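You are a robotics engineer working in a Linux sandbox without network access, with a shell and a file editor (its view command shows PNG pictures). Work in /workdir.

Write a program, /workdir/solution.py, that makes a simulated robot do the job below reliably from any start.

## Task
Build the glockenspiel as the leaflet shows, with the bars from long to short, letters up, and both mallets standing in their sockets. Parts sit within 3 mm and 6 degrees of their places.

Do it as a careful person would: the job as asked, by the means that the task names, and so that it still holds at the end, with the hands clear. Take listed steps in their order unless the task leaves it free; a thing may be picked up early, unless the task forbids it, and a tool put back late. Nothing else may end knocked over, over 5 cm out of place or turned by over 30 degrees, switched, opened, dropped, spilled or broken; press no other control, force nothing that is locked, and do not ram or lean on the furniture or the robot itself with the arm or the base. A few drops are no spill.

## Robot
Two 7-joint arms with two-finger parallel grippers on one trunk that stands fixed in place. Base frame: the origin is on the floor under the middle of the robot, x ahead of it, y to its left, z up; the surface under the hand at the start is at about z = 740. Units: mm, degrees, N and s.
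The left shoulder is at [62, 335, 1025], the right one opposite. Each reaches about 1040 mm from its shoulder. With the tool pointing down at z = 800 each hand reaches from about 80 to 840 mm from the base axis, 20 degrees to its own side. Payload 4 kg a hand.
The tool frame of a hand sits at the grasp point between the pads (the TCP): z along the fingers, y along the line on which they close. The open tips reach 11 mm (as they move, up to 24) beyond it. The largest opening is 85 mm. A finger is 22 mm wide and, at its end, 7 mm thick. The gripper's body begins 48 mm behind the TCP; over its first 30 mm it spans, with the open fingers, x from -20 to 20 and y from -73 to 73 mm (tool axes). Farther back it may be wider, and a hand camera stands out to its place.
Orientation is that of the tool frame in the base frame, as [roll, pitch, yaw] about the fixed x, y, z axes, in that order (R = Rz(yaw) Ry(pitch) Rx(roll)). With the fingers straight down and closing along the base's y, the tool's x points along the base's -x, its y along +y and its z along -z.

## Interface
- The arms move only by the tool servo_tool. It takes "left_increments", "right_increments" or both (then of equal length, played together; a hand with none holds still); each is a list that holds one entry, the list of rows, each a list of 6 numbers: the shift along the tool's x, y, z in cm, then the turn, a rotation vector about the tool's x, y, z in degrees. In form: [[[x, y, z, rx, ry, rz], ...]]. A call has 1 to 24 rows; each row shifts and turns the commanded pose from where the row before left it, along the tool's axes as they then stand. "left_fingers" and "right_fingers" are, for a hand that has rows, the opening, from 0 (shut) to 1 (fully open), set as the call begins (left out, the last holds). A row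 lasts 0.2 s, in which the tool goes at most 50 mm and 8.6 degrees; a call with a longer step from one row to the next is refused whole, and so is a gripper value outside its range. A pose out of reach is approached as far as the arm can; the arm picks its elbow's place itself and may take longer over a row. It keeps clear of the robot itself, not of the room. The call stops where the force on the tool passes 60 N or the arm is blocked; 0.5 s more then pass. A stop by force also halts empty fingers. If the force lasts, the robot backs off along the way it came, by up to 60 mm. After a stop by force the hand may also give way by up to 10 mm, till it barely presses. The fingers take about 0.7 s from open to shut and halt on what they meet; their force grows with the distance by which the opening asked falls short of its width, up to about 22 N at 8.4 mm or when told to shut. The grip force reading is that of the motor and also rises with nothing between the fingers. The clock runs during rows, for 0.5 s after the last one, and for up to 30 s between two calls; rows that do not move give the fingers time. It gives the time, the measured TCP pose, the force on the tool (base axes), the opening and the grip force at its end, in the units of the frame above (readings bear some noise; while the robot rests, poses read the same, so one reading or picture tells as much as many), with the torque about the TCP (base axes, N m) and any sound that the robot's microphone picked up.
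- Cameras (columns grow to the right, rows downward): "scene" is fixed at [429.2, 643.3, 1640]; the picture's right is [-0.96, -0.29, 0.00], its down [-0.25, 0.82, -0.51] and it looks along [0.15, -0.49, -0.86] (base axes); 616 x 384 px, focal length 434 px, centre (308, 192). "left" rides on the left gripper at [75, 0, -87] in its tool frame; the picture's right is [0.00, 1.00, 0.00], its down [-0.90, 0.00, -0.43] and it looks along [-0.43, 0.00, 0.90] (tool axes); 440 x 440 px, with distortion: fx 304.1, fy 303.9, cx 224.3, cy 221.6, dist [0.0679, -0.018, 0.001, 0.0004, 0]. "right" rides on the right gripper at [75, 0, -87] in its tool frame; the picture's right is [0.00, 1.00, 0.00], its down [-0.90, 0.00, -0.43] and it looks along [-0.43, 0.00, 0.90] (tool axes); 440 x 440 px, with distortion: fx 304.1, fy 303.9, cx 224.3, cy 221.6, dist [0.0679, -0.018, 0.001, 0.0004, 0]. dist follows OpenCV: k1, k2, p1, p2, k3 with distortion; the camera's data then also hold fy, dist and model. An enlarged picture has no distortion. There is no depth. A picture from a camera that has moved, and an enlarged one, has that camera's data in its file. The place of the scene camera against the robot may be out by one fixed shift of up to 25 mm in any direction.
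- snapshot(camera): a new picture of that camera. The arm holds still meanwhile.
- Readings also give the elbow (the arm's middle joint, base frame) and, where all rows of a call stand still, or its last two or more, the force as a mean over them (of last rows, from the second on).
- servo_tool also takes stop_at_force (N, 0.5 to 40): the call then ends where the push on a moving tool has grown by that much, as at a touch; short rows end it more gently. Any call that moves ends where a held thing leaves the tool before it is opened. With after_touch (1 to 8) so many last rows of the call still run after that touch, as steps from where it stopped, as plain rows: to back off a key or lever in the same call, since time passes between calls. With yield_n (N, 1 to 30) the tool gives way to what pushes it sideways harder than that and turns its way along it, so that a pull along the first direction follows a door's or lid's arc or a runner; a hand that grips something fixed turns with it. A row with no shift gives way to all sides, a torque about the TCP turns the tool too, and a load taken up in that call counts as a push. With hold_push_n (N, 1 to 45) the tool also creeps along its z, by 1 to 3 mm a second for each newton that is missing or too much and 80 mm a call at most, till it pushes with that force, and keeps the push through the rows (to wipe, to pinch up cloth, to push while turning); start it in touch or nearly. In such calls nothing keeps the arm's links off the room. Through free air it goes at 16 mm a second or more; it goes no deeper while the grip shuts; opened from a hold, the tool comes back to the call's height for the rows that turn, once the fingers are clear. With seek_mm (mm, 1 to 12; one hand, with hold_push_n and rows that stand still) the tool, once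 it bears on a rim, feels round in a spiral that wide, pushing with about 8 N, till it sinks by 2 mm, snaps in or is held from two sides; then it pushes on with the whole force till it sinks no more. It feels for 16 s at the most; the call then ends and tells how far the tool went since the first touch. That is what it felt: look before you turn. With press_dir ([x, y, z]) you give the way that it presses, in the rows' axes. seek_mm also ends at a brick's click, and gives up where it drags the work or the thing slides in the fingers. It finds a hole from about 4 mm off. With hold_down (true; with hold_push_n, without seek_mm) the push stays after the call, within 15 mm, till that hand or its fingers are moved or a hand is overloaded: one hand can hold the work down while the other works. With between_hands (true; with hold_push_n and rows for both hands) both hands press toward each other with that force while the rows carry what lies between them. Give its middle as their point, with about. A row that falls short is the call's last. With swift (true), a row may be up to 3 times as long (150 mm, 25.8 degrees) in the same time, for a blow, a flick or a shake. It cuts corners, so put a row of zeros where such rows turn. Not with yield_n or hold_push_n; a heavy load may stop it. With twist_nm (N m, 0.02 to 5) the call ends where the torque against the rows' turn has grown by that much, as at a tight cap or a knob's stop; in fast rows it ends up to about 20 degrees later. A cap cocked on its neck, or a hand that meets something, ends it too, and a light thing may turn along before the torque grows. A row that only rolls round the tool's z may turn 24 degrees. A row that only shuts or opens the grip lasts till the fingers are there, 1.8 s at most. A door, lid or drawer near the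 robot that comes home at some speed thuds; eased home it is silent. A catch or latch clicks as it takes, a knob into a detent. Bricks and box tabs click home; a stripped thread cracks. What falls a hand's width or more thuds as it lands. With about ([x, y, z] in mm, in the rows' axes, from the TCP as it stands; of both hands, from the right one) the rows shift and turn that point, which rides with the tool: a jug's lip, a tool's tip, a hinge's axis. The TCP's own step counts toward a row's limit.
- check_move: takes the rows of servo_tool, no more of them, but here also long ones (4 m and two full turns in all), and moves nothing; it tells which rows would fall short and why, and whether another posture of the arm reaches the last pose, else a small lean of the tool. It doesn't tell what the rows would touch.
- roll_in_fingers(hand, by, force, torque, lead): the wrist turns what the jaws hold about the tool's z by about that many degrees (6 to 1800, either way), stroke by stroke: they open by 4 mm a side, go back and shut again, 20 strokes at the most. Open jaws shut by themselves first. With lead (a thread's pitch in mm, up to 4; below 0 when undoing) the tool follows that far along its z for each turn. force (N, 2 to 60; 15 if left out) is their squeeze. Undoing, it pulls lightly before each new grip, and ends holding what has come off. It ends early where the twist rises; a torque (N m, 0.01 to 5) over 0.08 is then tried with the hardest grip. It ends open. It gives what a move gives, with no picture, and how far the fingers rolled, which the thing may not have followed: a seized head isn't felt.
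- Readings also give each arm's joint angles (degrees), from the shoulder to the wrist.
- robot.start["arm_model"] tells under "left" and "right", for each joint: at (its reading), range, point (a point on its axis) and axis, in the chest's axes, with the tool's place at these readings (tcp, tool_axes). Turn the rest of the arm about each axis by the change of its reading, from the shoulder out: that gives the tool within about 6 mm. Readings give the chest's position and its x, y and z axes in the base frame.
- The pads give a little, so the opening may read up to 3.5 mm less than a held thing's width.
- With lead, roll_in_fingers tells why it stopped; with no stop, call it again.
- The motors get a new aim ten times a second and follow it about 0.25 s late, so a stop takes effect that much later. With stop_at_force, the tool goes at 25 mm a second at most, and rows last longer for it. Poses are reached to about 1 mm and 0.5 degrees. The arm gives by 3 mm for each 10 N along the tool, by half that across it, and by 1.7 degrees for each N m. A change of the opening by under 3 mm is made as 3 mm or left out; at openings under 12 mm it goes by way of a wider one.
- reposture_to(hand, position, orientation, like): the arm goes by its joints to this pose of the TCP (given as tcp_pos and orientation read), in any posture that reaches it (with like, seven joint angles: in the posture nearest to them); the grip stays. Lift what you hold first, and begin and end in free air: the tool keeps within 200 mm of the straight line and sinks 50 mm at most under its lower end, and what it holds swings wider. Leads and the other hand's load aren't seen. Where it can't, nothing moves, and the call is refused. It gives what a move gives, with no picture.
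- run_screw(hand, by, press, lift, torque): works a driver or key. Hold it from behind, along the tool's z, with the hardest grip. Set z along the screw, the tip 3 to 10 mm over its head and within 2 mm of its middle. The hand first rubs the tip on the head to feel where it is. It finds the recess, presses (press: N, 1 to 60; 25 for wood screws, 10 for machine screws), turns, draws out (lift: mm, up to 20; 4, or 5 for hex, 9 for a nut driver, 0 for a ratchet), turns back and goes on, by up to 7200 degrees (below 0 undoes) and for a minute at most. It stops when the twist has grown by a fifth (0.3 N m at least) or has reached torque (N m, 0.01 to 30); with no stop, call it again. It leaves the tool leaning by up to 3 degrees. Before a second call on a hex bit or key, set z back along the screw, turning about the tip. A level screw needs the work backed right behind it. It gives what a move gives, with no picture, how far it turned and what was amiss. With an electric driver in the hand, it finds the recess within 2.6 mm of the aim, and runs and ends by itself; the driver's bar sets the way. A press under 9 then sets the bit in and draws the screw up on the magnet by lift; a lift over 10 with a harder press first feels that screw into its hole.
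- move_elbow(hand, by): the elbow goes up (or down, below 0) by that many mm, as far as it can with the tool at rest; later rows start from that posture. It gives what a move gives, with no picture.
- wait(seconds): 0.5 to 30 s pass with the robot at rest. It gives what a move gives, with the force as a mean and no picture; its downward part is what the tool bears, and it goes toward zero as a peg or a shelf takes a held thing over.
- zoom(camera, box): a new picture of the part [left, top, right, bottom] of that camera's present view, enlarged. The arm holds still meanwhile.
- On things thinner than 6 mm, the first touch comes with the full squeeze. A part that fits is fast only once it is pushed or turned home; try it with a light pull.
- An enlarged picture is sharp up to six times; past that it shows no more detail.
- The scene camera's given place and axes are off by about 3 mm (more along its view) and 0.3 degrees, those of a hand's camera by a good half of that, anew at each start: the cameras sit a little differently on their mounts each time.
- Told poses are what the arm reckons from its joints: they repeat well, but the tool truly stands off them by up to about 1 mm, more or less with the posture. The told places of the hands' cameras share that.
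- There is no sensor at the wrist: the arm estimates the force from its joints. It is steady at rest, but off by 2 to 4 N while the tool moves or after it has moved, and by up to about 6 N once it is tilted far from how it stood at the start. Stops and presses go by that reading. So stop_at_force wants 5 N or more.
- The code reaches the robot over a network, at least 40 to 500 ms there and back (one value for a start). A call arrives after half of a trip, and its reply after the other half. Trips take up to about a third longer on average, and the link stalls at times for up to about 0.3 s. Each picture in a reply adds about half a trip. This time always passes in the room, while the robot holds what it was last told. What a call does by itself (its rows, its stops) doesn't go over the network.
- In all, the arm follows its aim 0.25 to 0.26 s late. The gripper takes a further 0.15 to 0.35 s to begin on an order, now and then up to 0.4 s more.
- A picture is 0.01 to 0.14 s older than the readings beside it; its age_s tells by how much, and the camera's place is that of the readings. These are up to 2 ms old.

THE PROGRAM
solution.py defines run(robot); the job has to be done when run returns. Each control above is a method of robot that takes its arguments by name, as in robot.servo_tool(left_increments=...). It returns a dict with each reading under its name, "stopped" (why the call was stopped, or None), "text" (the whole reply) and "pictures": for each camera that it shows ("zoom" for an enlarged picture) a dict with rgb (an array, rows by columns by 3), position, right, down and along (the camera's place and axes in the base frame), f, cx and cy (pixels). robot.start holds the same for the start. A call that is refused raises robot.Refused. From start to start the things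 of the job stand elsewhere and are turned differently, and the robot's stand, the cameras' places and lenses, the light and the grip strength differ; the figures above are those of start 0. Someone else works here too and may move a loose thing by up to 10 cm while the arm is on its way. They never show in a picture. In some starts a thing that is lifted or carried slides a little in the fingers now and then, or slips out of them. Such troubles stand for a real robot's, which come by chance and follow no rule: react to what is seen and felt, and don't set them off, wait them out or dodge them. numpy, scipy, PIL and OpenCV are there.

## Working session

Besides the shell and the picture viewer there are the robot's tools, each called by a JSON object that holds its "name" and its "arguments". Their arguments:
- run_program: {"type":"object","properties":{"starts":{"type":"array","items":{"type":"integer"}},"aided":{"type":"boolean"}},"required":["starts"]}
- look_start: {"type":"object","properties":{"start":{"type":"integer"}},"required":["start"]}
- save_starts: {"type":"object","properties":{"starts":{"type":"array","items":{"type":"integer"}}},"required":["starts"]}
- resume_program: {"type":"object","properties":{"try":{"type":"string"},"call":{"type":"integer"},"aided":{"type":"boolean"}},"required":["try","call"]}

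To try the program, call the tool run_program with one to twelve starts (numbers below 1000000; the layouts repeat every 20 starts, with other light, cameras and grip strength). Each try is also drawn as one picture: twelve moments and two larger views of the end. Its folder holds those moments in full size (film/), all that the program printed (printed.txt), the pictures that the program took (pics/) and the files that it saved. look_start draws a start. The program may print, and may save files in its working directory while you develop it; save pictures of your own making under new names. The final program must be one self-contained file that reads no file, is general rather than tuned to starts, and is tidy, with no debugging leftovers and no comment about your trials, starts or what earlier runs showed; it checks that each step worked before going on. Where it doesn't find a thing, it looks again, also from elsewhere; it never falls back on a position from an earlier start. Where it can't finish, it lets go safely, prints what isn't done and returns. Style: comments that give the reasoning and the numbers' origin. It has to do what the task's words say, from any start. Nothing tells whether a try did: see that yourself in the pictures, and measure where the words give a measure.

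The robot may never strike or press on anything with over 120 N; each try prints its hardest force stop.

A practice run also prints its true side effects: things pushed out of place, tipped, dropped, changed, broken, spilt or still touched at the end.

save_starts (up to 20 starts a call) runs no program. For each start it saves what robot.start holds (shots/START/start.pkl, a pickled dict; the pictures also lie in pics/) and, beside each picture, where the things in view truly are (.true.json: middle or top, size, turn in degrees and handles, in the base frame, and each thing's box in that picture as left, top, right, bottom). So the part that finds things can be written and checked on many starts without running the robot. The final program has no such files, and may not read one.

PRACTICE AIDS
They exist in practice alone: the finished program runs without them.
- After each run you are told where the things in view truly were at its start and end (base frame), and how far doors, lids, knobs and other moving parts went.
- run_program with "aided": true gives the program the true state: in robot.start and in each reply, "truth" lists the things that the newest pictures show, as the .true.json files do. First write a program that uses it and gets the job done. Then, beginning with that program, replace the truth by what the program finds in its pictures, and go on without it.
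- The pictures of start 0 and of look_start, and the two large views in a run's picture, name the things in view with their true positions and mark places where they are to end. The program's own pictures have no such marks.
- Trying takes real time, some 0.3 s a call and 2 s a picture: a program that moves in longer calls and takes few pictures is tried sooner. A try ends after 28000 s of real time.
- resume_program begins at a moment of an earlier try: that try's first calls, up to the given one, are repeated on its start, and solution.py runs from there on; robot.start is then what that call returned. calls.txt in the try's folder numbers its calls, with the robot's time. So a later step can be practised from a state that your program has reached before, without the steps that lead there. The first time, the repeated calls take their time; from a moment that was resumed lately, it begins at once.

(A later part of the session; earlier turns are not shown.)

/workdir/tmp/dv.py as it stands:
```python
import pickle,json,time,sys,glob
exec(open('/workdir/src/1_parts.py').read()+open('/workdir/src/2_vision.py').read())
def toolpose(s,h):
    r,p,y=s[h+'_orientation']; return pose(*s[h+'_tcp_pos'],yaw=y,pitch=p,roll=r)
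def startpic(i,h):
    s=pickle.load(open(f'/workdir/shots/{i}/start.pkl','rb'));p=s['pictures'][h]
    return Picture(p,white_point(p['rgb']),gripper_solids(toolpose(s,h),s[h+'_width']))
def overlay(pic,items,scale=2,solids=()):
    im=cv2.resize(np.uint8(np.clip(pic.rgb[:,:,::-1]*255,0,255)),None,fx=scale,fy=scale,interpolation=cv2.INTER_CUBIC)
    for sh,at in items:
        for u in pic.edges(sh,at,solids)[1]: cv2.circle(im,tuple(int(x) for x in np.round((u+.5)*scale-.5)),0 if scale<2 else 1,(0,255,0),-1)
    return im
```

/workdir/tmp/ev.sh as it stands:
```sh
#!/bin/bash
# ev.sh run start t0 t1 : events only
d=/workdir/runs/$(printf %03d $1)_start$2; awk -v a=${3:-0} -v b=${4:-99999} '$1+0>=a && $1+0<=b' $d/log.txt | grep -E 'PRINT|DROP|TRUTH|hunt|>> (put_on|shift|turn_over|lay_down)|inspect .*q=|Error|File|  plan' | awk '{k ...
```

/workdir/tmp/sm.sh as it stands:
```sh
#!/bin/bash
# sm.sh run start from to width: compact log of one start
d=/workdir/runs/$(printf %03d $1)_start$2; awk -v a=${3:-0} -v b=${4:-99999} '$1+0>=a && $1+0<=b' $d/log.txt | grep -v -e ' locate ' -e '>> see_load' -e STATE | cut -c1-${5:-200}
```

{"name": "run_program", "arguments": {"starts": [7,9,18,13], "aided": true}}

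```text
start 7: the program ran to its end; ended at 740 s after 202 calls; force stops 0; side effects: none; picture: runs/020_start7/film.png
truly, at the start (base frame, mm): glockenspiel frame middle [504.0, -47.0, 763.0], turned -36.0 degrees; pin rail middle [468.0, -329.0, 768.0], turned -7.0 degrees; pin rail middle [498.0, -373.0, 768.0], turned -8.0 degrees; long red chime bar middle [598.0, 271.0, 756.0], turned -90.0 degrees; long orange chime bar middle [434.0, 271.0, 756.0], turned -90.0 degrees; long yellow chime bar middle [430.0, -260.0, 756.0], turned -98.0 degrees; long green chime bar middle [434.0, 171.0, 756.0], turned -90.0 degrees; teal chime bar middle [598.0, 371.0, 756.0], turned -90.0 degrees; blue chime bar middle [434.0, 371.0, 756.0], turned -90.0 degrees; purple chime bar middle [598.0, 171.0, 756.0], turned -90.0 degrees; short red chime bar middle [434.0, 221.0, 756.0], turned -90.0 degrees; short orange chime bar middle [598.0, 321.0, 756.0], turned -90.0 degrees; short yellow chime bar middle [434.0, 321.0, 756.0], turned -90.0 degrees; short green chime bar middle [598.0, 221.0, 756.0], turned -90.0 degrees; wooden mallet middle [488.0, -424.0, 757.0], turned -98.0 degrees; wooden mallet middle [482.0, -469.0, 757.0], turned -98.0 degrees
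truly, at the end (base frame, mm): glockenspiel frame middle [504.0, -47.0, 763.0], turned -36.0 degrees; pin rail middle [475.0, -234.0, 770.0], turned 52.0 degrees; pin rail middle [508.0, -42.0, 784.0], turned -39.0 degrees; long red chime bar middle [598.0, 271.0, 756.0], turned -90.0 degrees; long orange chime bar middle [434.0, 271.0, 756.0], turned -90.0 degrees; long yellow chime bar middle [430.0, -260.0, 756.0], turned -98.0 degrees; long green chime bar middle [434.0, 171.0, 756.0], turned -90.0 degrees; teal chime bar middle [598.0, 371.0, 756.0], turned -90.0 degrees; blue chime bar middle [434.0, 371.0, 756.0], turned -90.0 degrees; purple chime bar middle [598.0, 171.0, 756.0], turned -90.0 degrees; short red chime bar middle [434.0, 221.0, 756.0], turned -90.0 degrees; short orange chime bar middle [598.0, 321.0, 756.0], turned -90.0 degrees; short yellow chime bar middle [434.0, 321.0, 756.0], turned -90.0 degrees; short green chime bar middle [598.0, 221.0, 756.0], turned -90.0 degrees; wooden mallet middle [488.0, -424.0, 757.0], turned -98.0 degrees; wooden mallet middle [482.0, -469.0, 757.0], turned -98.0 degrees
the pin rail slipped out of the fingers
the pin rail slipped out of the fingers
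something is in the way of the fingers at the fallen pin rail
something is in the way of the fingers at the fallen pin rail
the fallen pin rail no longer lies where it was seen
the fallen pin rail no longer lies where it was seen
the fallen pin rail no longer lies where it was seen
the fallen pin rail no longer lies where it was seen
the fallen pin rail no longer lies where it was seen
the fallen pin rail no longer lies where it was seen
the fallen pin rail no longer lies where it was seen
the fallen pin rail no longer lies where it was seen
the fallen pin rail no longer lies where it was seen
the fallen pin rail no longer lies where it was seen
the fallen pin rail no longer lies where it was seen
Not put on: pin rail, 130 mm red bar, 125 mm orange bar, 120 mm yellow bar, 115 mm green bar, 110 mm teal bar, 105 mm blue bar, 100 mm purple bar, 95 mm red bar, 90 mm orange bar, 85 mm yellow bar, 80 mm green bar, mallet, mallet

start 9: the program ran to its end; ended at 1154 s after 238 calls; force stops 0; side effects: none; picture: runs/020_start9/film.png
truly, at the start (base frame, mm): glockenspiel frame middle [394.0, -107.0, 763.0], turned 179.0 degrees; pin rail middle [401.0, -317.0, 768.0], turned 3.0 degrees; pin rail middle [403.0, -367.0, 768.0], turned 3.0 degrees; long red chime bar middle [500.0, 263.0, 756.0], turned -89.0 degrees; long orange chime bar middle [336.0, 259.0, 756.0], turned -89.0 degrees; long yellow chime bar middle [316.0, -268.0, 756.0], turned -87.0 degrees; long green chime bar middle [338.0, 159.0, 756.0], turned -89.0 degrees; teal chime bar middle [497.0, 363.0, 756.0], turned -89.0 degrees; blue chime bar middle [333.0, 359.0, 756.0], turned -89.0 degrees; purple chime bar middle [502.0, 163.0, 756.0], turned -89.0 degrees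; short red chime bar middle [337.0, 209.0, 756.0], turned -89.0 degrees; short orange chime bar middle [498.0, 313.0, 756.0], turned -89.0 degrees; short yellow chime bar middle [335.0, 309.0, 756.0], turned -89.0 degrees; short green chime bar middle [501.0, 213.0, 756.0], turned -89.0 degrees; wooden mallet middle [403.0, -420.0, 757.0], turned -87.0 degrees; wooden mallet middle [405.0, -465.0, 757.0], turned -87.0 degrees
truly, at the end (base frame, mm): glockenspiel frame middle [650.0, -11.0, 798.0], turned -86.0 degrees; pin rail middle [619.0, 31.0, 782.0], turned 100.0 degrees; pin rail middle [733.0, -124.0, 914.0], turned 18.0 degrees; long red chime bar middle [500.0, 263.0, 756.0], turned -89.0 degrees; long orange chime bar middle [336.0, 259.0, 756.0], turned -89.0 degrees; long yellow chime bar middle [316.0, -268.0, 756.0], turned -87.0 degrees; long green chime bar middle [338.0, 159.0, 756.0], turned -89.0 degrees; teal chime bar middle [497.0, 363.0, 756.0], turned -89.0 degrees; blue chime bar middle [333.0, 359.0, 756.0], turned -89.0 degrees; purple chime bar middle [502.0, 164.0, 756.0], turned -89.0 degrees; short red chime bar middle [337.0, 209.0, 756.0], turned -89.0 degrees; short orange chime bar middle [498.0, 313.0, 756.0], turned -89.0 degrees; short yellow chime bar middle [334.0, 309.0, 756.0], turned -89.0 degrees; short green chime bar middle [501.0, 213.0, 756.0], turned -89.0 degrees; wooden mallet middle [403.0, -420.0, 757.0], turned -87.0 degrees; wooden mallet middle [405.0, -465.0, 757.0], turned -87.0 degrees
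the pin rail slipped out of the fingers
the pin rail slipped out of the fingers
the pin rail is not to be seen
the pin rail is not to be seen
Not put on: pin rail, pin rail, 130 mm red bar, 125 mm orange bar, 120 mm yellow bar, 115 mm green bar, 110 mm teal bar, 105 mm blue bar, 100 mm purple bar, 95 mm red bar, 90 mm orange bar, 85 mm yellow bar, 80 mm green bar, mallet, mallet

start 18: the program ran to its end; ended at 2888 s after 1353 calls; force stops 0; side effects: none; picture: runs/020_start18/film.png
truly, at the start (base frame, mm): glockenspiel frame middle [453.0, -61.0, 763.0], turned -180.0 degrees; pin rail middle [434.0, -270.0, 768.0], turned -4.0 degrees; pin rail middle [458.0, -355.0, 768.0], turned -3.0 degrees; long red chime bar middle [529.0, 272.0, 756.0], turned -88.0 degrees; long orange chime bar middle [365.0, 265.0, 756.0], turned -88.0 degrees; long yellow chime bar middle [382.0, -247.0, 756.0], turned -93.0 degrees; long green chime bar middle [369.0, 165.0, 756.0], turned -88.0 degrees; teal chime bar middle [524.0, 372.0, 756.0], turned -88.0 degrees; blue chime bar middle [361.0, 365.0, 756.0], turned -88.0 degrees; purple chime bar middle [533.0, 172.0, 756.0], turned -88.0 degrees; short red chime bar middle [367.0, 215.0, 756.0], turned -88.0 degrees; short orange chime bar middle [527.0, 322.0, 756.0], turned -88.0 degrees; short yellow chime bar middle [363.0, 315.0, 756.0], turned -88.0 degrees; short green chime bar middle [531.0, 222.0, 756.0], turned -88.0 degrees; wooden mallet middle [452.0, -407.0, 757.0], turned -94.0 degrees; wooden mallet middle [449.0, -452.0, 757.0], turned -94.0 degrees
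truly, at the end (base frame, mm): glockenspiel frame middle [452.0, -60.0, 763.0], turned -180.0 degrees; pin rail middle [453.0, -67.0, 784.0], turned -3.0 degrees; pin rail middle [452.0, -9.0, 784.0], turned -177.0 degrees; long red chime bar middle [575.0, -37.0, 786.0], turned -179.0 degrees; long orange chime bar middle [551.0, -37.0, 786.0], turned -180.0 degrees; long yellow chime bar middle [526.0, -37.0, 786.0], turned -179.0 degrees; long green chime bar middle [477.0, 46.0, 765.0], turned 11.0 degrees; teal chime bar middle [477.0, -37.0, 789.0], turned -179.0 degrees; blue chime bar middle [452.0, -38.0, 786.0], turned -179.0 degrees; purple chime bar middle [428.0, -38.0, 786.0], turned -179.0 degrees; short red chime bar middle [404.0, -38.0, 786.0], turned -179.0 degrees; short orange chime bar middle [379.0, -38.0, 786.0], turned -180.0 degrees; short yellow chime bar middle [354.0, -37.0, 786.0], turned -180.0 degrees; short green chime bar middle [330.0, -39.0, 786.0], turned -179.0 degrees; wooden mallet middle [324.0, -117.0, 834.0], turned 27.0 degrees; wooden mallet middle [369.0, -117.0, 834.0], turned 65.0 degrees
the pin rail slipped out of the fingers
the pin rail slipped out of the fingers
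the 130 mm red bar slipped out of the fingers
the 125 mm orange bar slipped out of the fingers
the right arm fell short of a pose: out of reach
the 115 mm green bar slipped out of the fingers
the fingers missed the 115 mm green bar
the 115 mm green bar no longer lies where it was seen
the 115 mm green bar no longer lies where it was seen
the 115 mm green bar no longer lies where it was seen
the 115 mm green bar no longer lies where it was seen
the 115 mm green bar no longer lies where it was seen
the 115 mm green bar no longer lies where it was seen
the 115 mm green bar no longer lies where it was seen
the 115 mm green bar no longer lies where it was seen
the 115 mm green bar no longer lies where it was seen
the 115 mm green bar no longer lies where it was seen
the 115 mm green bar no longer lies where it was seen
the 115 mm green bar no longer lies where it was seen
the 110 mm teal bar slipped out of the fingers
the 110 mm teal bar no longer lies where it was seen
the 105 mm blue bar slipped out of the fingers
the fingers missed the 105 mm blue bar
the 100 mm purple bar slipped out of the fingers
the 95 mm red bar no longer lies where it was seen
the 90 mm orange bar slipped out of the fingers
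the 85 mm yellow bar slipped out of the fingers
the right arm fell short of a pose: stopped in row 4 (right hand): the arm was blocked (upper arm on something outside); the commanded pose is now the measured one
the left arm fell short of a pose: out of reach
the 80 mm green bar slipped out of the fingers
the fingers missed the 80 mm green bar
the mallet slipped out of the fingers
the mallet does not go on
the mallet slipped out of the fingers
Not put on: mallet

start 13: the program ran to its end; ended at 580 s after 225 calls; force stops 0; side effects: glock bar on the floor; glock bar on the floor; picture: runs/020_start13/film.png
truly, at the start (base frame, mm): glockenspiel frame middle [374.0, -63.0, 763.0], turned -121.0 degrees; pin rail middle [383.0, -325.0, 768.0], turned 0.0 degrees; pin rail middle [383.0, -375.0, 768.0], turned 0.0 degrees; long red chime bar middle [476.0, 269.0, 756.0], turned -87.0 degrees; long orange chime bar middle [312.0, 259.0, 756.0], turned -87.0 degrees; long yellow chime bar middle [301.0, -272.0, 756.0], turned -90.0 degrees; long green chime bar middle [318.0, 159.0, 756.0], turned -87.0 degrees; teal chime bar middle [470.0, 369.0, 756.0], turned -87.0 degrees; blue chime bar middle [306.0, 359.0, 756.0], turned -87.0 degrees; purple chime bar middle [482.0, 169.0, 756.0], turned -87.0 degrees; short red chime bar middle [315.0, 209.0, 756.0], turned -87.0 degrees; short orange chime bar middle [473.0, 319.0, 756.0], turned -87.0 degrees; short yellow chime bar middle [309.0, 309.0, 756.0], turned -87.0 degrees; short green chime bar middle [479.0, 219.0, 756.0], turned -87.0 degrees; wooden mallet middle [381.0, -427.0, 757.0], turned -90.0 degrees; wooden mallet middle [381.0, -472.0, 757.0], turned -90.0 degrees
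truly, at the end (base frame, mm): 
the pin rail slipped out of the fingers
the pin rail slipped out of the fingers
the 130 mm red bar slipped out of the fingers
the 130 mm red bar is not to be made out in the fingers
there is no room to lay the 130 mm red bar down
the 130 mm red bar is still in hand
there is no room to lay the 130 mm red bar down
the 130 mm red bar is still in hand
there is no room to lay the 130 mm red bar down
the 130 mm red bar is still in hand
there is no room to lay the 130 mm red bar down
the 130 mm red bar is still in hand
there is no room to lay the 130 mm red bar down
the 130 mm red bar is still in hand
there is no room to lay the 130 mm red bar down
the 130 mm red bar is still in hand
there is no room to lay the 130 mm red bar down
the 130 mm red bar is still in hand
there is no room to lay the 130 mm red bar down
the 130 mm red bar is still in hand
there is no room to lay the 130 mm red bar down
the 130 mm red bar is still in hand
there is no room to lay the 130 mm red bar down
the 130 mm red bar is still in hand
there is no room to lay the 130 mm red bar down
the 130 mm red bar is still in hand
there is no room to lay the 130 mm red bar down
the 130 mm red bar is still in hand
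there is no room to lay the 130 mm red bar down
Not put on: 130 mm red bar, 125 mm orange bar, 120 mm yellow bar, 115 mm green bar, 110 mm teal bar, 105 mm blue bar, 100 mm purple bar, 95 mm red bar, 90 mm orange bar, 85 mm yellow bar, 80 mm green bar, mallet, mallet
```

```bash
cd /workdir; tmp/ev.sh 20 9 0 330 200 | head -40; F='s/ lag \[[^]]*\]//; s/ q \[.*ey -\?[0-9]*//; s/ moved.*//'; echo; tmp/ev.sh 20 13 250 420 200 | head -24
```

```text
 33 >> put_on pin rail 
 33 plan right [0.0 0.0 26.1|180.0 0.0 0.0]
 67 fit 3 inspect pin rail q=0.83 [402.5 -316.7 754.4|0.0 0.0 2.4]
 78 DROP 20 24 [440.2 -114.7 873.6|-0.2 0.1 -3.5]
 80 PRINT the pin rail slipped out of the fingers
 90 hunt [6, 7] pin rail 0.77 [404.1 -366.8 750.9|0.0 0.0 1.8] 0.52 [477.2 -365.6 748.2|0.0 0.0 1.8]
 90 hunt [6, 7] fallen pin rail
 90 TRUTH pin rail [440.0, -88.0, 769.0] [306.0, 14.0, 29.0] {'yaw': -3.0, 'tilt': 90, 'foot_top_z': [747.0, 790.0]}
 90 TRUTH pin rail [403.0, -367.0, 768.0] [306.0, 14.0, 29.0] {'yaw': 3.0, 'tilt': 0, 'foot_top_z': [754.0, 783.0]}
 90 plan right [0.0 0.0 26.1|180.0 0.0 0.0]
 118 fit 8 inspect pin rail q=0.78 [404.7 -366.8 753.9|0.2 0.1 2.4]
 186 PRINT the pin rail slipped out of the fingers
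 196 hunt [21, 22] pin rail
 196 hunt [21, 22] fallen pin rail
 222 hunt [23, 24] pin rail
 222 hunt [23, 24] fallen pin rail
 250 hunt [25, 26] pin rail
 250 hunt [25, 26] fallen pin rail
 268 hunt [27, 28] pin rail
 268 hunt [27, 28] fallen pin rail
 292 hunt [29, 30] pin rail
 292 hunt [29, 30] fallen pin rail
 307 hunt [31, 32] pin rail
 307 hunt [31, 32] fallen pin rail

 255 hunt [19, 20] pin rail 0.80 [384.4 -324.1 753.7|0.0 0.0 8.1] 0.72 [380.7 -62.5 770.3|0.0 0.0 55.9] 0.53 [504.4 -307.1 751.2|0.0 0.0 8.0] 0.81 [384.4 -324.2 753.6|0.0 0.0 8.1]
 255 hunt [19, 20] fallen pin rail 0.30 [387.5 -324.5 752.5|0.0 0.0 8.5]
 255 TRUTH pin rail [380.0, -65.0, 784.0] [306.0, 14.0, 29.0] {'yaw': 56.0, 'tilt': 0, 'foot_top_z': [770.0, 799.0]}
 255 TRUTH pin rail [382.0, -326.0, 768.0] [306.0, 14.0, 29.0] {'yaw': 8.0, 'tilt': 0, 'foot_top_z': [754.0, 783.0]}
 255 plan right [0.0 0.0 26.1|180.0 0.0 0.0]
 286 fit 21 inspect pin rail q=0.92 [383.7 -323.7 754.1|2.1 0.0 8.3]
 322 >> put_on 130 mm red bar 
 322 plan left [0.0 0.0 19.6|180.0 0.0 0.0]
 338 fit 26 inspect 130 mm red bar q=0.98 [478.2 270.1 754.7|0.0 -0.0 3.5]
 348 DROP 5 22 [454.1 216.3 834.5|0.0 0.1 -5.8]
 351 PRINT the 130 mm red bar slipped out of the fingers
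 363 hunt [29, 30] 130 mm red bar 1.00 [454.8 217.3 756.1|0.0 0.0 173.5]
 363 TRUTH long red chime bar [452.0, 217.0, 760.0] [20.0, 130.0, 4.0] {'yaw': -96.0, 'tilt': 0, 'foot_top_z': [758.0, 762.0]}
 363 plan left [0.0 0.0 19.6|180.0 0.0 0.0]
 371 fit 31 inspect 130 mm red bar q=0.93 [454.6 216.8 758.6|0.0 -0.7 -5.8]
 414 PRINT the 130 mm red bar is not to be made out in the fingers
```

View /workdir/runs/020_start9/film.png

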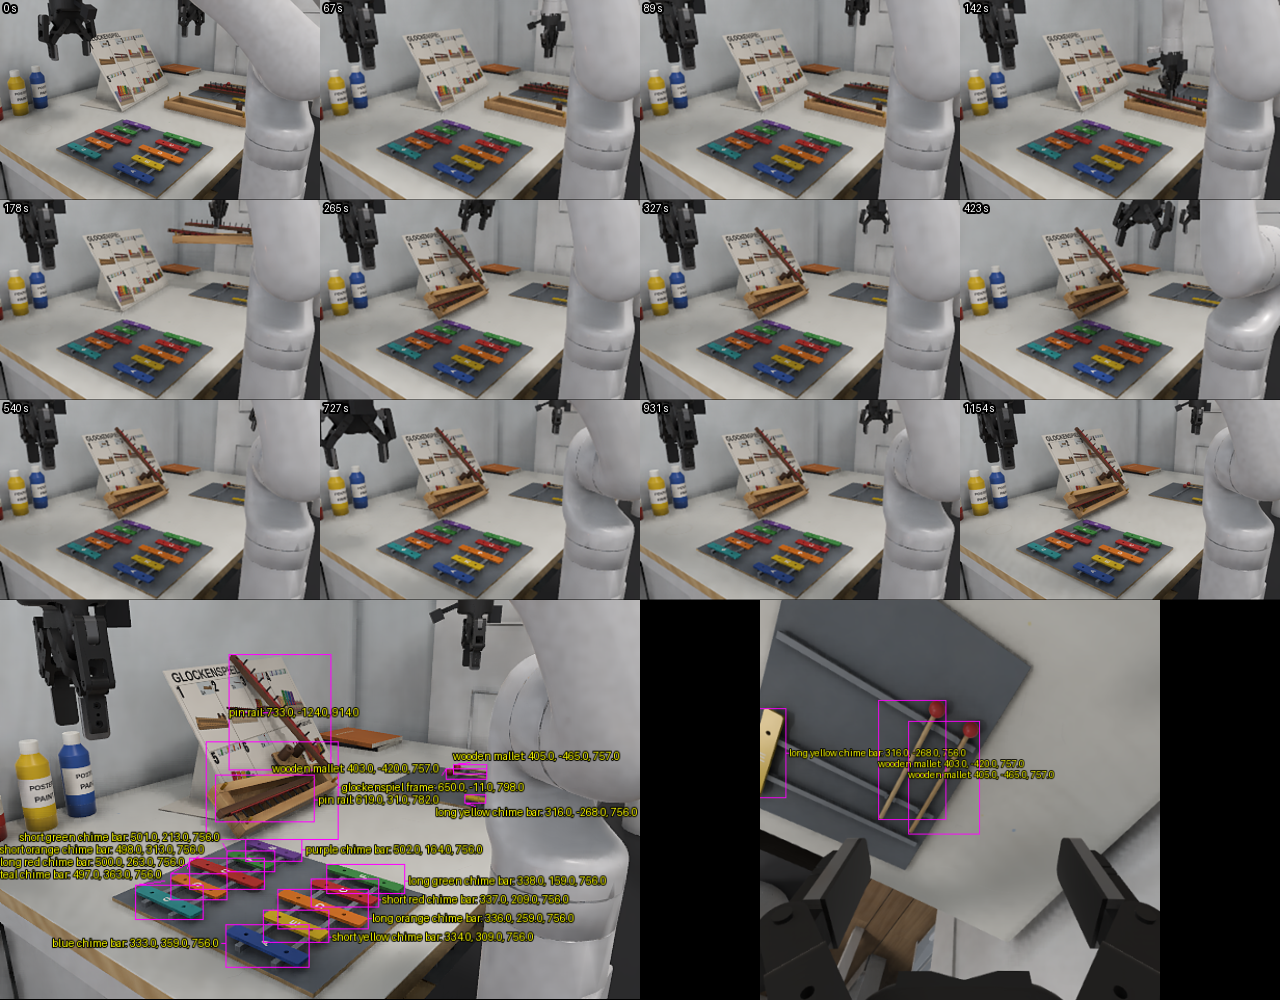

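```bash
cd /workdir && F='s/ lag \[\([^ ]* [^ ]* [^ ]*\)[^]]*\]/ lag \1/; s/ q \[.*ey -\?[0-9]*//; s/ moved.*//'; tmp/sm.sh 20 9 128 180 220 | grep -v -e 'follow r 1 ' -e ' look ' -e '>> ' | sed "$F" | cut -c1-150 | head -42; echo; tmp/sm.sh 20 13 371 420 220 | grep -v -e 'follow l 1 ' -e exact_seat -e '>> ' | sed "$F" | cut -c1-150 | head -50
```

```text
  130 servo 34 move r 12 [446.5 -85.3 905.7|179.9 0.8 -4.5] lag -0.35 -0.33 -0.57 w 14.1 F [0.8, -0.8, -0.7]  
  130   fit 10 see_load pin rail q=0.93 [446.2 -86.6 880.2|-0.1 -0.3 -4.8]
  130    held [0.1 1.3 25.5|-180.0 1.1 0.3] mount [0.01 0.50 -4.68]
  130   fit 10 see_frame frame q=1.00 [395.2 -83.4 741.3|0.0 0.0 178.5]
  132 servo 36 move r 4 [395.4 -110.9 826.8|-179.9 2.5 -4.7] lag -0.13 -0.25 -0.25 w 14.1 F [-0.6, 0.1, -0.1]  
  142 servo 41 follow r 24 [395.8 -110.3 812.6|179.6 2.3 -4.4] lag 0.46 0.31 -0.94 w 14.1 F [-0.2, -4.3, 4.7]  
  146 servo 42 follow r 18 [395.6 -110.5 810.1|-180.0 1.0 -4.5] lag 0.79 -0.34 -1.02 w 14.1 F [0.0, -1.9, 0.4]  
  148 servo 43 follow r 13 [395.2 -110.3 807.3|-179.9 0.6 -4.5] lag 0.08 -0.50 -13.47 w 14.1 F [-0.3, -0.5, 0.4] stopped in row 7 (right hand): the fo
  148   fit 11 see_load pin rail q=0.93 [394.4 -111.2 782.0|0.1 -2.7 -4.3]
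  148    held [-0.5 1.0 25.3|-180.0 3.3 -0.2] mount [0.01 0.50 -4.68]
  149 servo 45 move r 1 [396.5 -111.5 815.0|179.9 3.3 -4.9] lag 0.08 -0.05 0.54 w 14.1 F [0.3, -0.9, -4.6]  
  149 << thread False
  150 servo 46 move r 2 [396.9 -112.2 861.3|179.8 3.3 -4.9] lag 0.45 0.63 -0.89 w 14.1 F [1.1, 0.3, -4.4]  
  150 << insert False
  152 servo 47 move r 5 [447.2 -88.5 907.2|179.7 3.3 -4.9] lag 0.26 0.70 -0.17 w 14.1 F [-0.5, -1.3, -4.2]  
  152   fit 12 see_load pin rail q=0.93 [445.4 -89.4 882.0|-0.3 -0.6 -4.8]
  152    held [-0.3 0.9 25.2|-180.0 3.9 -0.1] mount [0.01 0.50 -4.68]
  152   fit 12 see_frame frame q=0.11 [386.6 -76.6 740.0|0.0 0.0 178.9]
  155 servo 49 move r 7 [394.8 -83.8 1045.8|180.0 -0.2 0.2] lag 0.10 0.40 -0.18 w 14.1 F [-0.1, -1.0, -4.8]  
  160 servo 51 move r 14 [395.2 -83.4 1045.8|-179.9 -0.1 89.8] lag 0.48 0.02 -0.18 w 14.1 F [0.2, -1.8, -3.8]  
  165 servo 53 move r 14 [329.5 0.2 1045.8|180.0 0.0 0.3] lag -0.02 -0.20 -0.18 w 14.1 F [2.1, -1.7, -3.6]  
  169 servo 55 move r 7 [479.9 -0.2 1046.0|-179.9 0.1 0.0] lag 0.38 0.20 -0.38 w 14.1 F [0.1, -0.9, -4.4]  
  174 servo 57 move r 13 [328.9 -300.2 1044.9|180.0 0.0 0.0] lag -0.62 0.20 0.72 w 14.1 F [0.8, -0.3, -4.2]  
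  178 servo 59 move r 7 [480.2 -300.5 1045.3|-180.0 0.0 0.0] lag 0.68 0.50 0.32 w 14.1 F [-1.2, -1.9, -3.2]  

  371 servo 123 move l 7 [454.3 218.0 840.9|179.9 -0.2 -6.4] lag -0.57 -0.64 -0.27 w 34.4 F [-0.6, -0.5, 1.8]  
  371 look 31 left [454.3 218.0 840.9|179.9 -0.2 -6.4] 34.4
  371   fit 31 inspect 130 mm red bar q=0.93 [454.6 216.8 758.6|0.0 -0.7 -5.8]
  372 servo 125 move l 1 [453.8 216.6 810.3|179.8 -0.6 -5.9] lag -0.19 0.32 -0.15 w 34.4 F [-2.4, -1.4, 0.8]  
  374 servo 126 follow l 6 [454.0 216.6 788.4|179.8 -0.7 -5.8] lag -0.25 0.30 -0.25 w 34.4 F [-2.0, -0.9, 3.7]  
  376 servo 127 follow l 7 [454.1 216.6 778.4|179.8 -0.7 -5.8] lag -0.26 0.29 -0.25 w 34.4 F [-1.6, -2.4, 2.9]  
  378 servo 128 grip l 1 [454.3 216.6 778.7|179.9 -0.8 -5.8] lag -0.06 0.27 -0.54 w 19.9 F [-1.3, -2.0, 3.3]  
  379 servo 129 move l 2 [454.1 216.9 823.6|179.8 -0.8 -5.8] lag -0.29 -0.01 -0.45 w 19.9 F [0.0, -1.7, -1.0]  
  379 look 32 left [454.1 216.9 823.6|179.8 -0.8 -5.8] 19.9
  379   fit 32 see_load 130 mm red bar q=0.79 [454.5 216.5 802.6|-0.2 -0.3 -5.9]
  379    held [0.1 0.3 21.0|180.0 -0.5 0.1] mount [0.00 1.01 -1.68]
  382 servo 131 move l 7 [394.7 71.0 842.7|179.9 -0.6 -30.6] lag 0.42 1.12 0.02 w 19.9 F [-0.8, -3.2, -0.4]  
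  382 look 33 left [394.7 71.0 842.7|179.9 -0.6 -30.6] 19.9
  382   fit 33 see_load 130 mm red bar q=0.86 [395.1 71.8 821.7|-0.1 -0.0 -30.7]
  382    held [-0.2 -0.9 21.0|180.0 -0.6 0.1] mount [0.00 0.71 -1.68]
  382   fit 33 see_frame frame q=0.97 [357.9 -50.1 739.7|0.0 0.0 -120.9]
  384 servo 133 move l 3 [420.2 54.1 829.0|180.0 -0.5 -30.6] lag -0.11 0.11 0.61 w 19.9 F [0.5, -1.8, 0.9]  
  390 servo 138 follow l 6 [420.1 53.7 817.1|-179.8 -0.8 -30.7] lag 0.14 0.68 -1.49 w 19.9 F [-2.1, -1.3, 5.2]  
  393 servo 139 follow l 9 [420.0 54.2 812.6|-179.9 -0.5 -30.6] lag -0.14 0.30 -7.09 w 19.9 F [-1.5, -1.4, 1.1] stopped in row 9 (left hand): the forc
  393 look 34 left [420.0 54.2 812.6|-179.9 -0.5 -30.6] 19.9
  393   fit 34 see_load 130 mm red bar q=0.48 [414.8 57.2 788.3|0.1 -1.8 -32.2]
  393   fit 34 see_load 130 mm red bar q=0.93 [420.0 54.8 795.6|0.1 -15.7 -30.7]
  393    held [-0.5 -0.5 17.0|180.0 15.2 0.0] mount [0.00 0.71 -1.68]
  395 servo 141 move l 2 [425.9 52.4 820.2|179.9 15.2 -30.6] lag 0.03 -0.94 -2.88 w 19.9 F [-2.0, 0.0, 2.6]  
  395 << thread False
  396 servo 142 move l 2 [425.1 53.1 862.9|180.0 15.4 -30.6] lag -0.39 -0.95 0.19 w 19.9 F [-1.4, -2.6, 1.2]  
  396 << insert False
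  397 servo 143 move l 3 [399.2 67.0 838.7|180.0 15.1 -31.1] lag 0.24 0.25 -0.45 w 19.9 F [-0.6, -0.5, 1.5]  
  397 look 35 left [399.2 67.0 838.7|180.0 15.1 -31.1] 19.9
  397   fit 35 see_load 130 mm red bar q=0.94 [395.1 70.2 822.2|-0.0 -1.8 -31.0]
  397    held [-0.7 -0.7 17.2|180.0 16.9 -0.1] mount [0.00 0.71 -1.68]
  397   fit 35 see_frame frame q=0.69 [357.8 -50.2 738.7|0.0 0.0 -120.9]
  399 servo 145 move l 2 [425.4 50.8 824.4|-179.8 16.9 -31.1] lag 0.33 0.45 -0.52 w 19.9 F [-0.9, -2.5, -0.2]  
  407 servo 149 follow l 18 [425.4 51.0 812.1|-179.8 16.8 -31.1] lag -0.25 0.21 -2.12 w 19.9 F [-3.3, -0.2, 4.6]  
  409 servo 150 follow l 9 [426.3 50.5 804.1|-179.8 16.7 -31.1] lag 0.13 0.17 -4.43 w 19.9 F [-1.7, -0.3, 7.4]  
  409 look 36 left [426.3 50.5 804.1|-179.8 16.7 -31.1] 19.9
  409   fit 36 see_load 130 mm red bar q=0.16 [425.2 52.6 790.0|0.2 -1.4 -31.0]
  409   fit 36 see_load 130 mm red bar q=0.57 [426.5 50.7 799.5|0.3 -17.3 -31.7]
  409    held [1.4 -0.3 4.4|-179.7 34.0 0.6] mount [0.00 0.71 -1.68]
  412 servo 152 move l 3 [421.2 54.3 803.9|179.9 34.2 -30.5] lag -0.02 0.03 0.89 w 19.9 F [0.5, -3.0, -2.1]  
  412 << thread False
  413 servo 153 move l 2 [421.5 54.4 849.5|180.0 34.1 -30.5] lag -0.18 -0.21 0.10 w 19.9 F [-0.8, -2.3, -3.0]  
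  413 << insert False
  414 servo 154 move l 3 [395.6 69.6 825.9|180.0 34.2 -30.7] lag -0.43 -0.20 -0.16 w 19.9 F [0.2, 0.2, -2.5]  
  414 look 37 left [395.6 69.6 825.9|180.0 34.2 -30.7] 19.9
  414   fit 37 see_load 130 mm red bar q=0.08 [396.2 70.4 820.7|-0.0 -0.6 -30.9]
  414   fit 37 see_load 130 mm red bar q=0.25 [387.7 74.5 825.4|-0.0 -12.0 -31.1]
  414 PRINT the 130 mm red bar is not to be made out in the fingers
  418 servo 156 move l 11 [317.1 0.5 1046.2|180.0 0.0 -0.2] lag -0.18 -0.50 -0.58 w 19.9 F [-0.8, -3.2, -0.8]  
  418 look 38 left [317.1 0.5 1046.2|180.0 0.0 -0.2] 19.9
```

```bash
cd /workdir && grep -A3 "fit 33 see_frame" runs/020_start13/log.txt | cut -c1-170; tmp/sm.sh 20 13 384 390 220 | cut -c1-130; python3 tmp/ov.py 20/13 1.45 2 33 34; tail -12 runs/020_start13/log.txt | cut -c1-200
```

```text
  382   fit 33 see_frame frame q=0.97 [357.9 -50.1 739.7|0.0 0.0 -120.9] moved [-0.23 -0.22 -0.35 0.00 0.00 -0.10]
  382   fit 33 exact_seat pin rail q=0.90 [382.7 -65.0 770.2|0.0 0.0 -124.2] moved [-0.04 -0.05 -0.00 0.00 -0.00 -0.01]
  382   fit 33 exact_seat pin rail q=0.92 [333.0 -35.3 770.1|0.0 0.0 -117.7] moved [0.06 -0.02 -0.00 -0.00 -0.00 -0.00]
  382 >> thread left  
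  384 servo 133 move l 3 [420.2 54.1 829.0|180.0 -0.5 -30.6] lag [-0.11 0.11 0.61 0.00 -0.09 -0.21] w 19.9 F [0.5, -1.8, 0.9] q [2
  385 servo 134 follow l 1 [420.0 54.3 826.5|180.0 -0.6 -30.6] lag [-0.38 0.04 0.10 0.00 0.01 -0.21] w 19.9 F [-0.6, -1.3, -1.1] q
  386 servo 135 follow l 1 [420.4 54.0 824.0|179.9 -0.6 -31.1] lag [-0.07 0.11 0.61 -0.10 0.01 0.19] w 19.9 F [-2.3, -0.1, 0.4] q 
  387 servo 136 follow l 1 [420.6 53.8 823.6|179.9 -0.8 -31.1] lag [0.28 0.24 -0.99 -0.10 0.21 0.34] w 19.9 F [-2.5, 2.2, 2.1] q [
  388 servo 137 follow l 1 [420.2 53.9 823.5|-179.9 -0.7 -30.7] lag [0.12 0.46 -0.89 0.10 0.11 0.09] w 19.9 F [-1.8, 0.2, 3.0] q [
  390 servo 138 follow l 6 [420.1 53.7 817.1|-179.8 -0.8 -30.7] lag [0.14 0.68 -1.49 0.20 0.21 0.09] w 19.9 F [-2.1, -1.3, 5.2] q 
  562 >> park left
  566 servo 220 move l 17 [470.3 460.2 1001.0|180.0 0.0 76.0] lag [0.27 0.24 -1.00 0.00 0.00 0.08] w 19.9 F [-3.2, -3.4, -2.1] q [-36, 21, -25, 91, 9, 69, -67] ey 423  
  566 << put_on False
  566 PRINT FAILED 130 mm red bar
  566 PRINT Not put on: 130 mm red bar, 125 mm orange bar, 120 mm yellow bar, 115 mm green bar, 110 mm teal bar, 105 mm blue bar, 100 mm purple bar, 95 mm red bar, 90 mm orange bar, 85 mm yellow bar, 
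  572 servo 221 follow l 24 [470.3 459.8 904.8|180.0 0.0 75.9] lag [-0.18 0.29 -0.27 0.00 0.00 0.17] w 19.9 F [-1.3, -1.1, 0.2] q [-33, 27, -22, 101, 12, 53, -70] ey 441  
  576 servo 222 follow l 24 [470.7 460.5 851.3|180.0 0.0 75.9] lag [0.60 0.51 -42.45 0.00 0.00 0.17] w 19.9 F [0.4, -2.6, 0.6] q [-32, 32, -21, 105, 15, 45, -72] ey 454 stopped in row 16 (left hand): 
  577 servo 223 grip l 1 [470.1 460.2 851.5|180.0 0.0 75.9] lag [-0.44 -0.51 -0.20 0.00 0.00 0.17] w 30.4 F [0.0, -2.2, 1.1] q [-32, 32, -21, 105, 15, 45, -73] ey 454  ['heard: thud, thud']
  578 servo 224 move l 1 [470.0 460.4 876.9|179.9 0.0 75.9] lag [-0.27 -0.66 -0.60 -0.10 -0.00 0.17] w 30.4 F [-0.6, -0.6, 0.1] q [-33, 29, -22, 103, 14, 49, -71] ey 448  ['heard: thud']
  578 >> park left
  580 servo 225 move l 5 [469.7 458.3 1000.5|180.0 0.1 76.8] lag [-1.72 0.09 -0.50 0.00 -0.10 0.08] w 30.4 F [-1.9, -1.2, -0.1] q [-35, 20, -24, 91, 9, 69, -67] ey 419  
  580 real 1150.3710486888885
```

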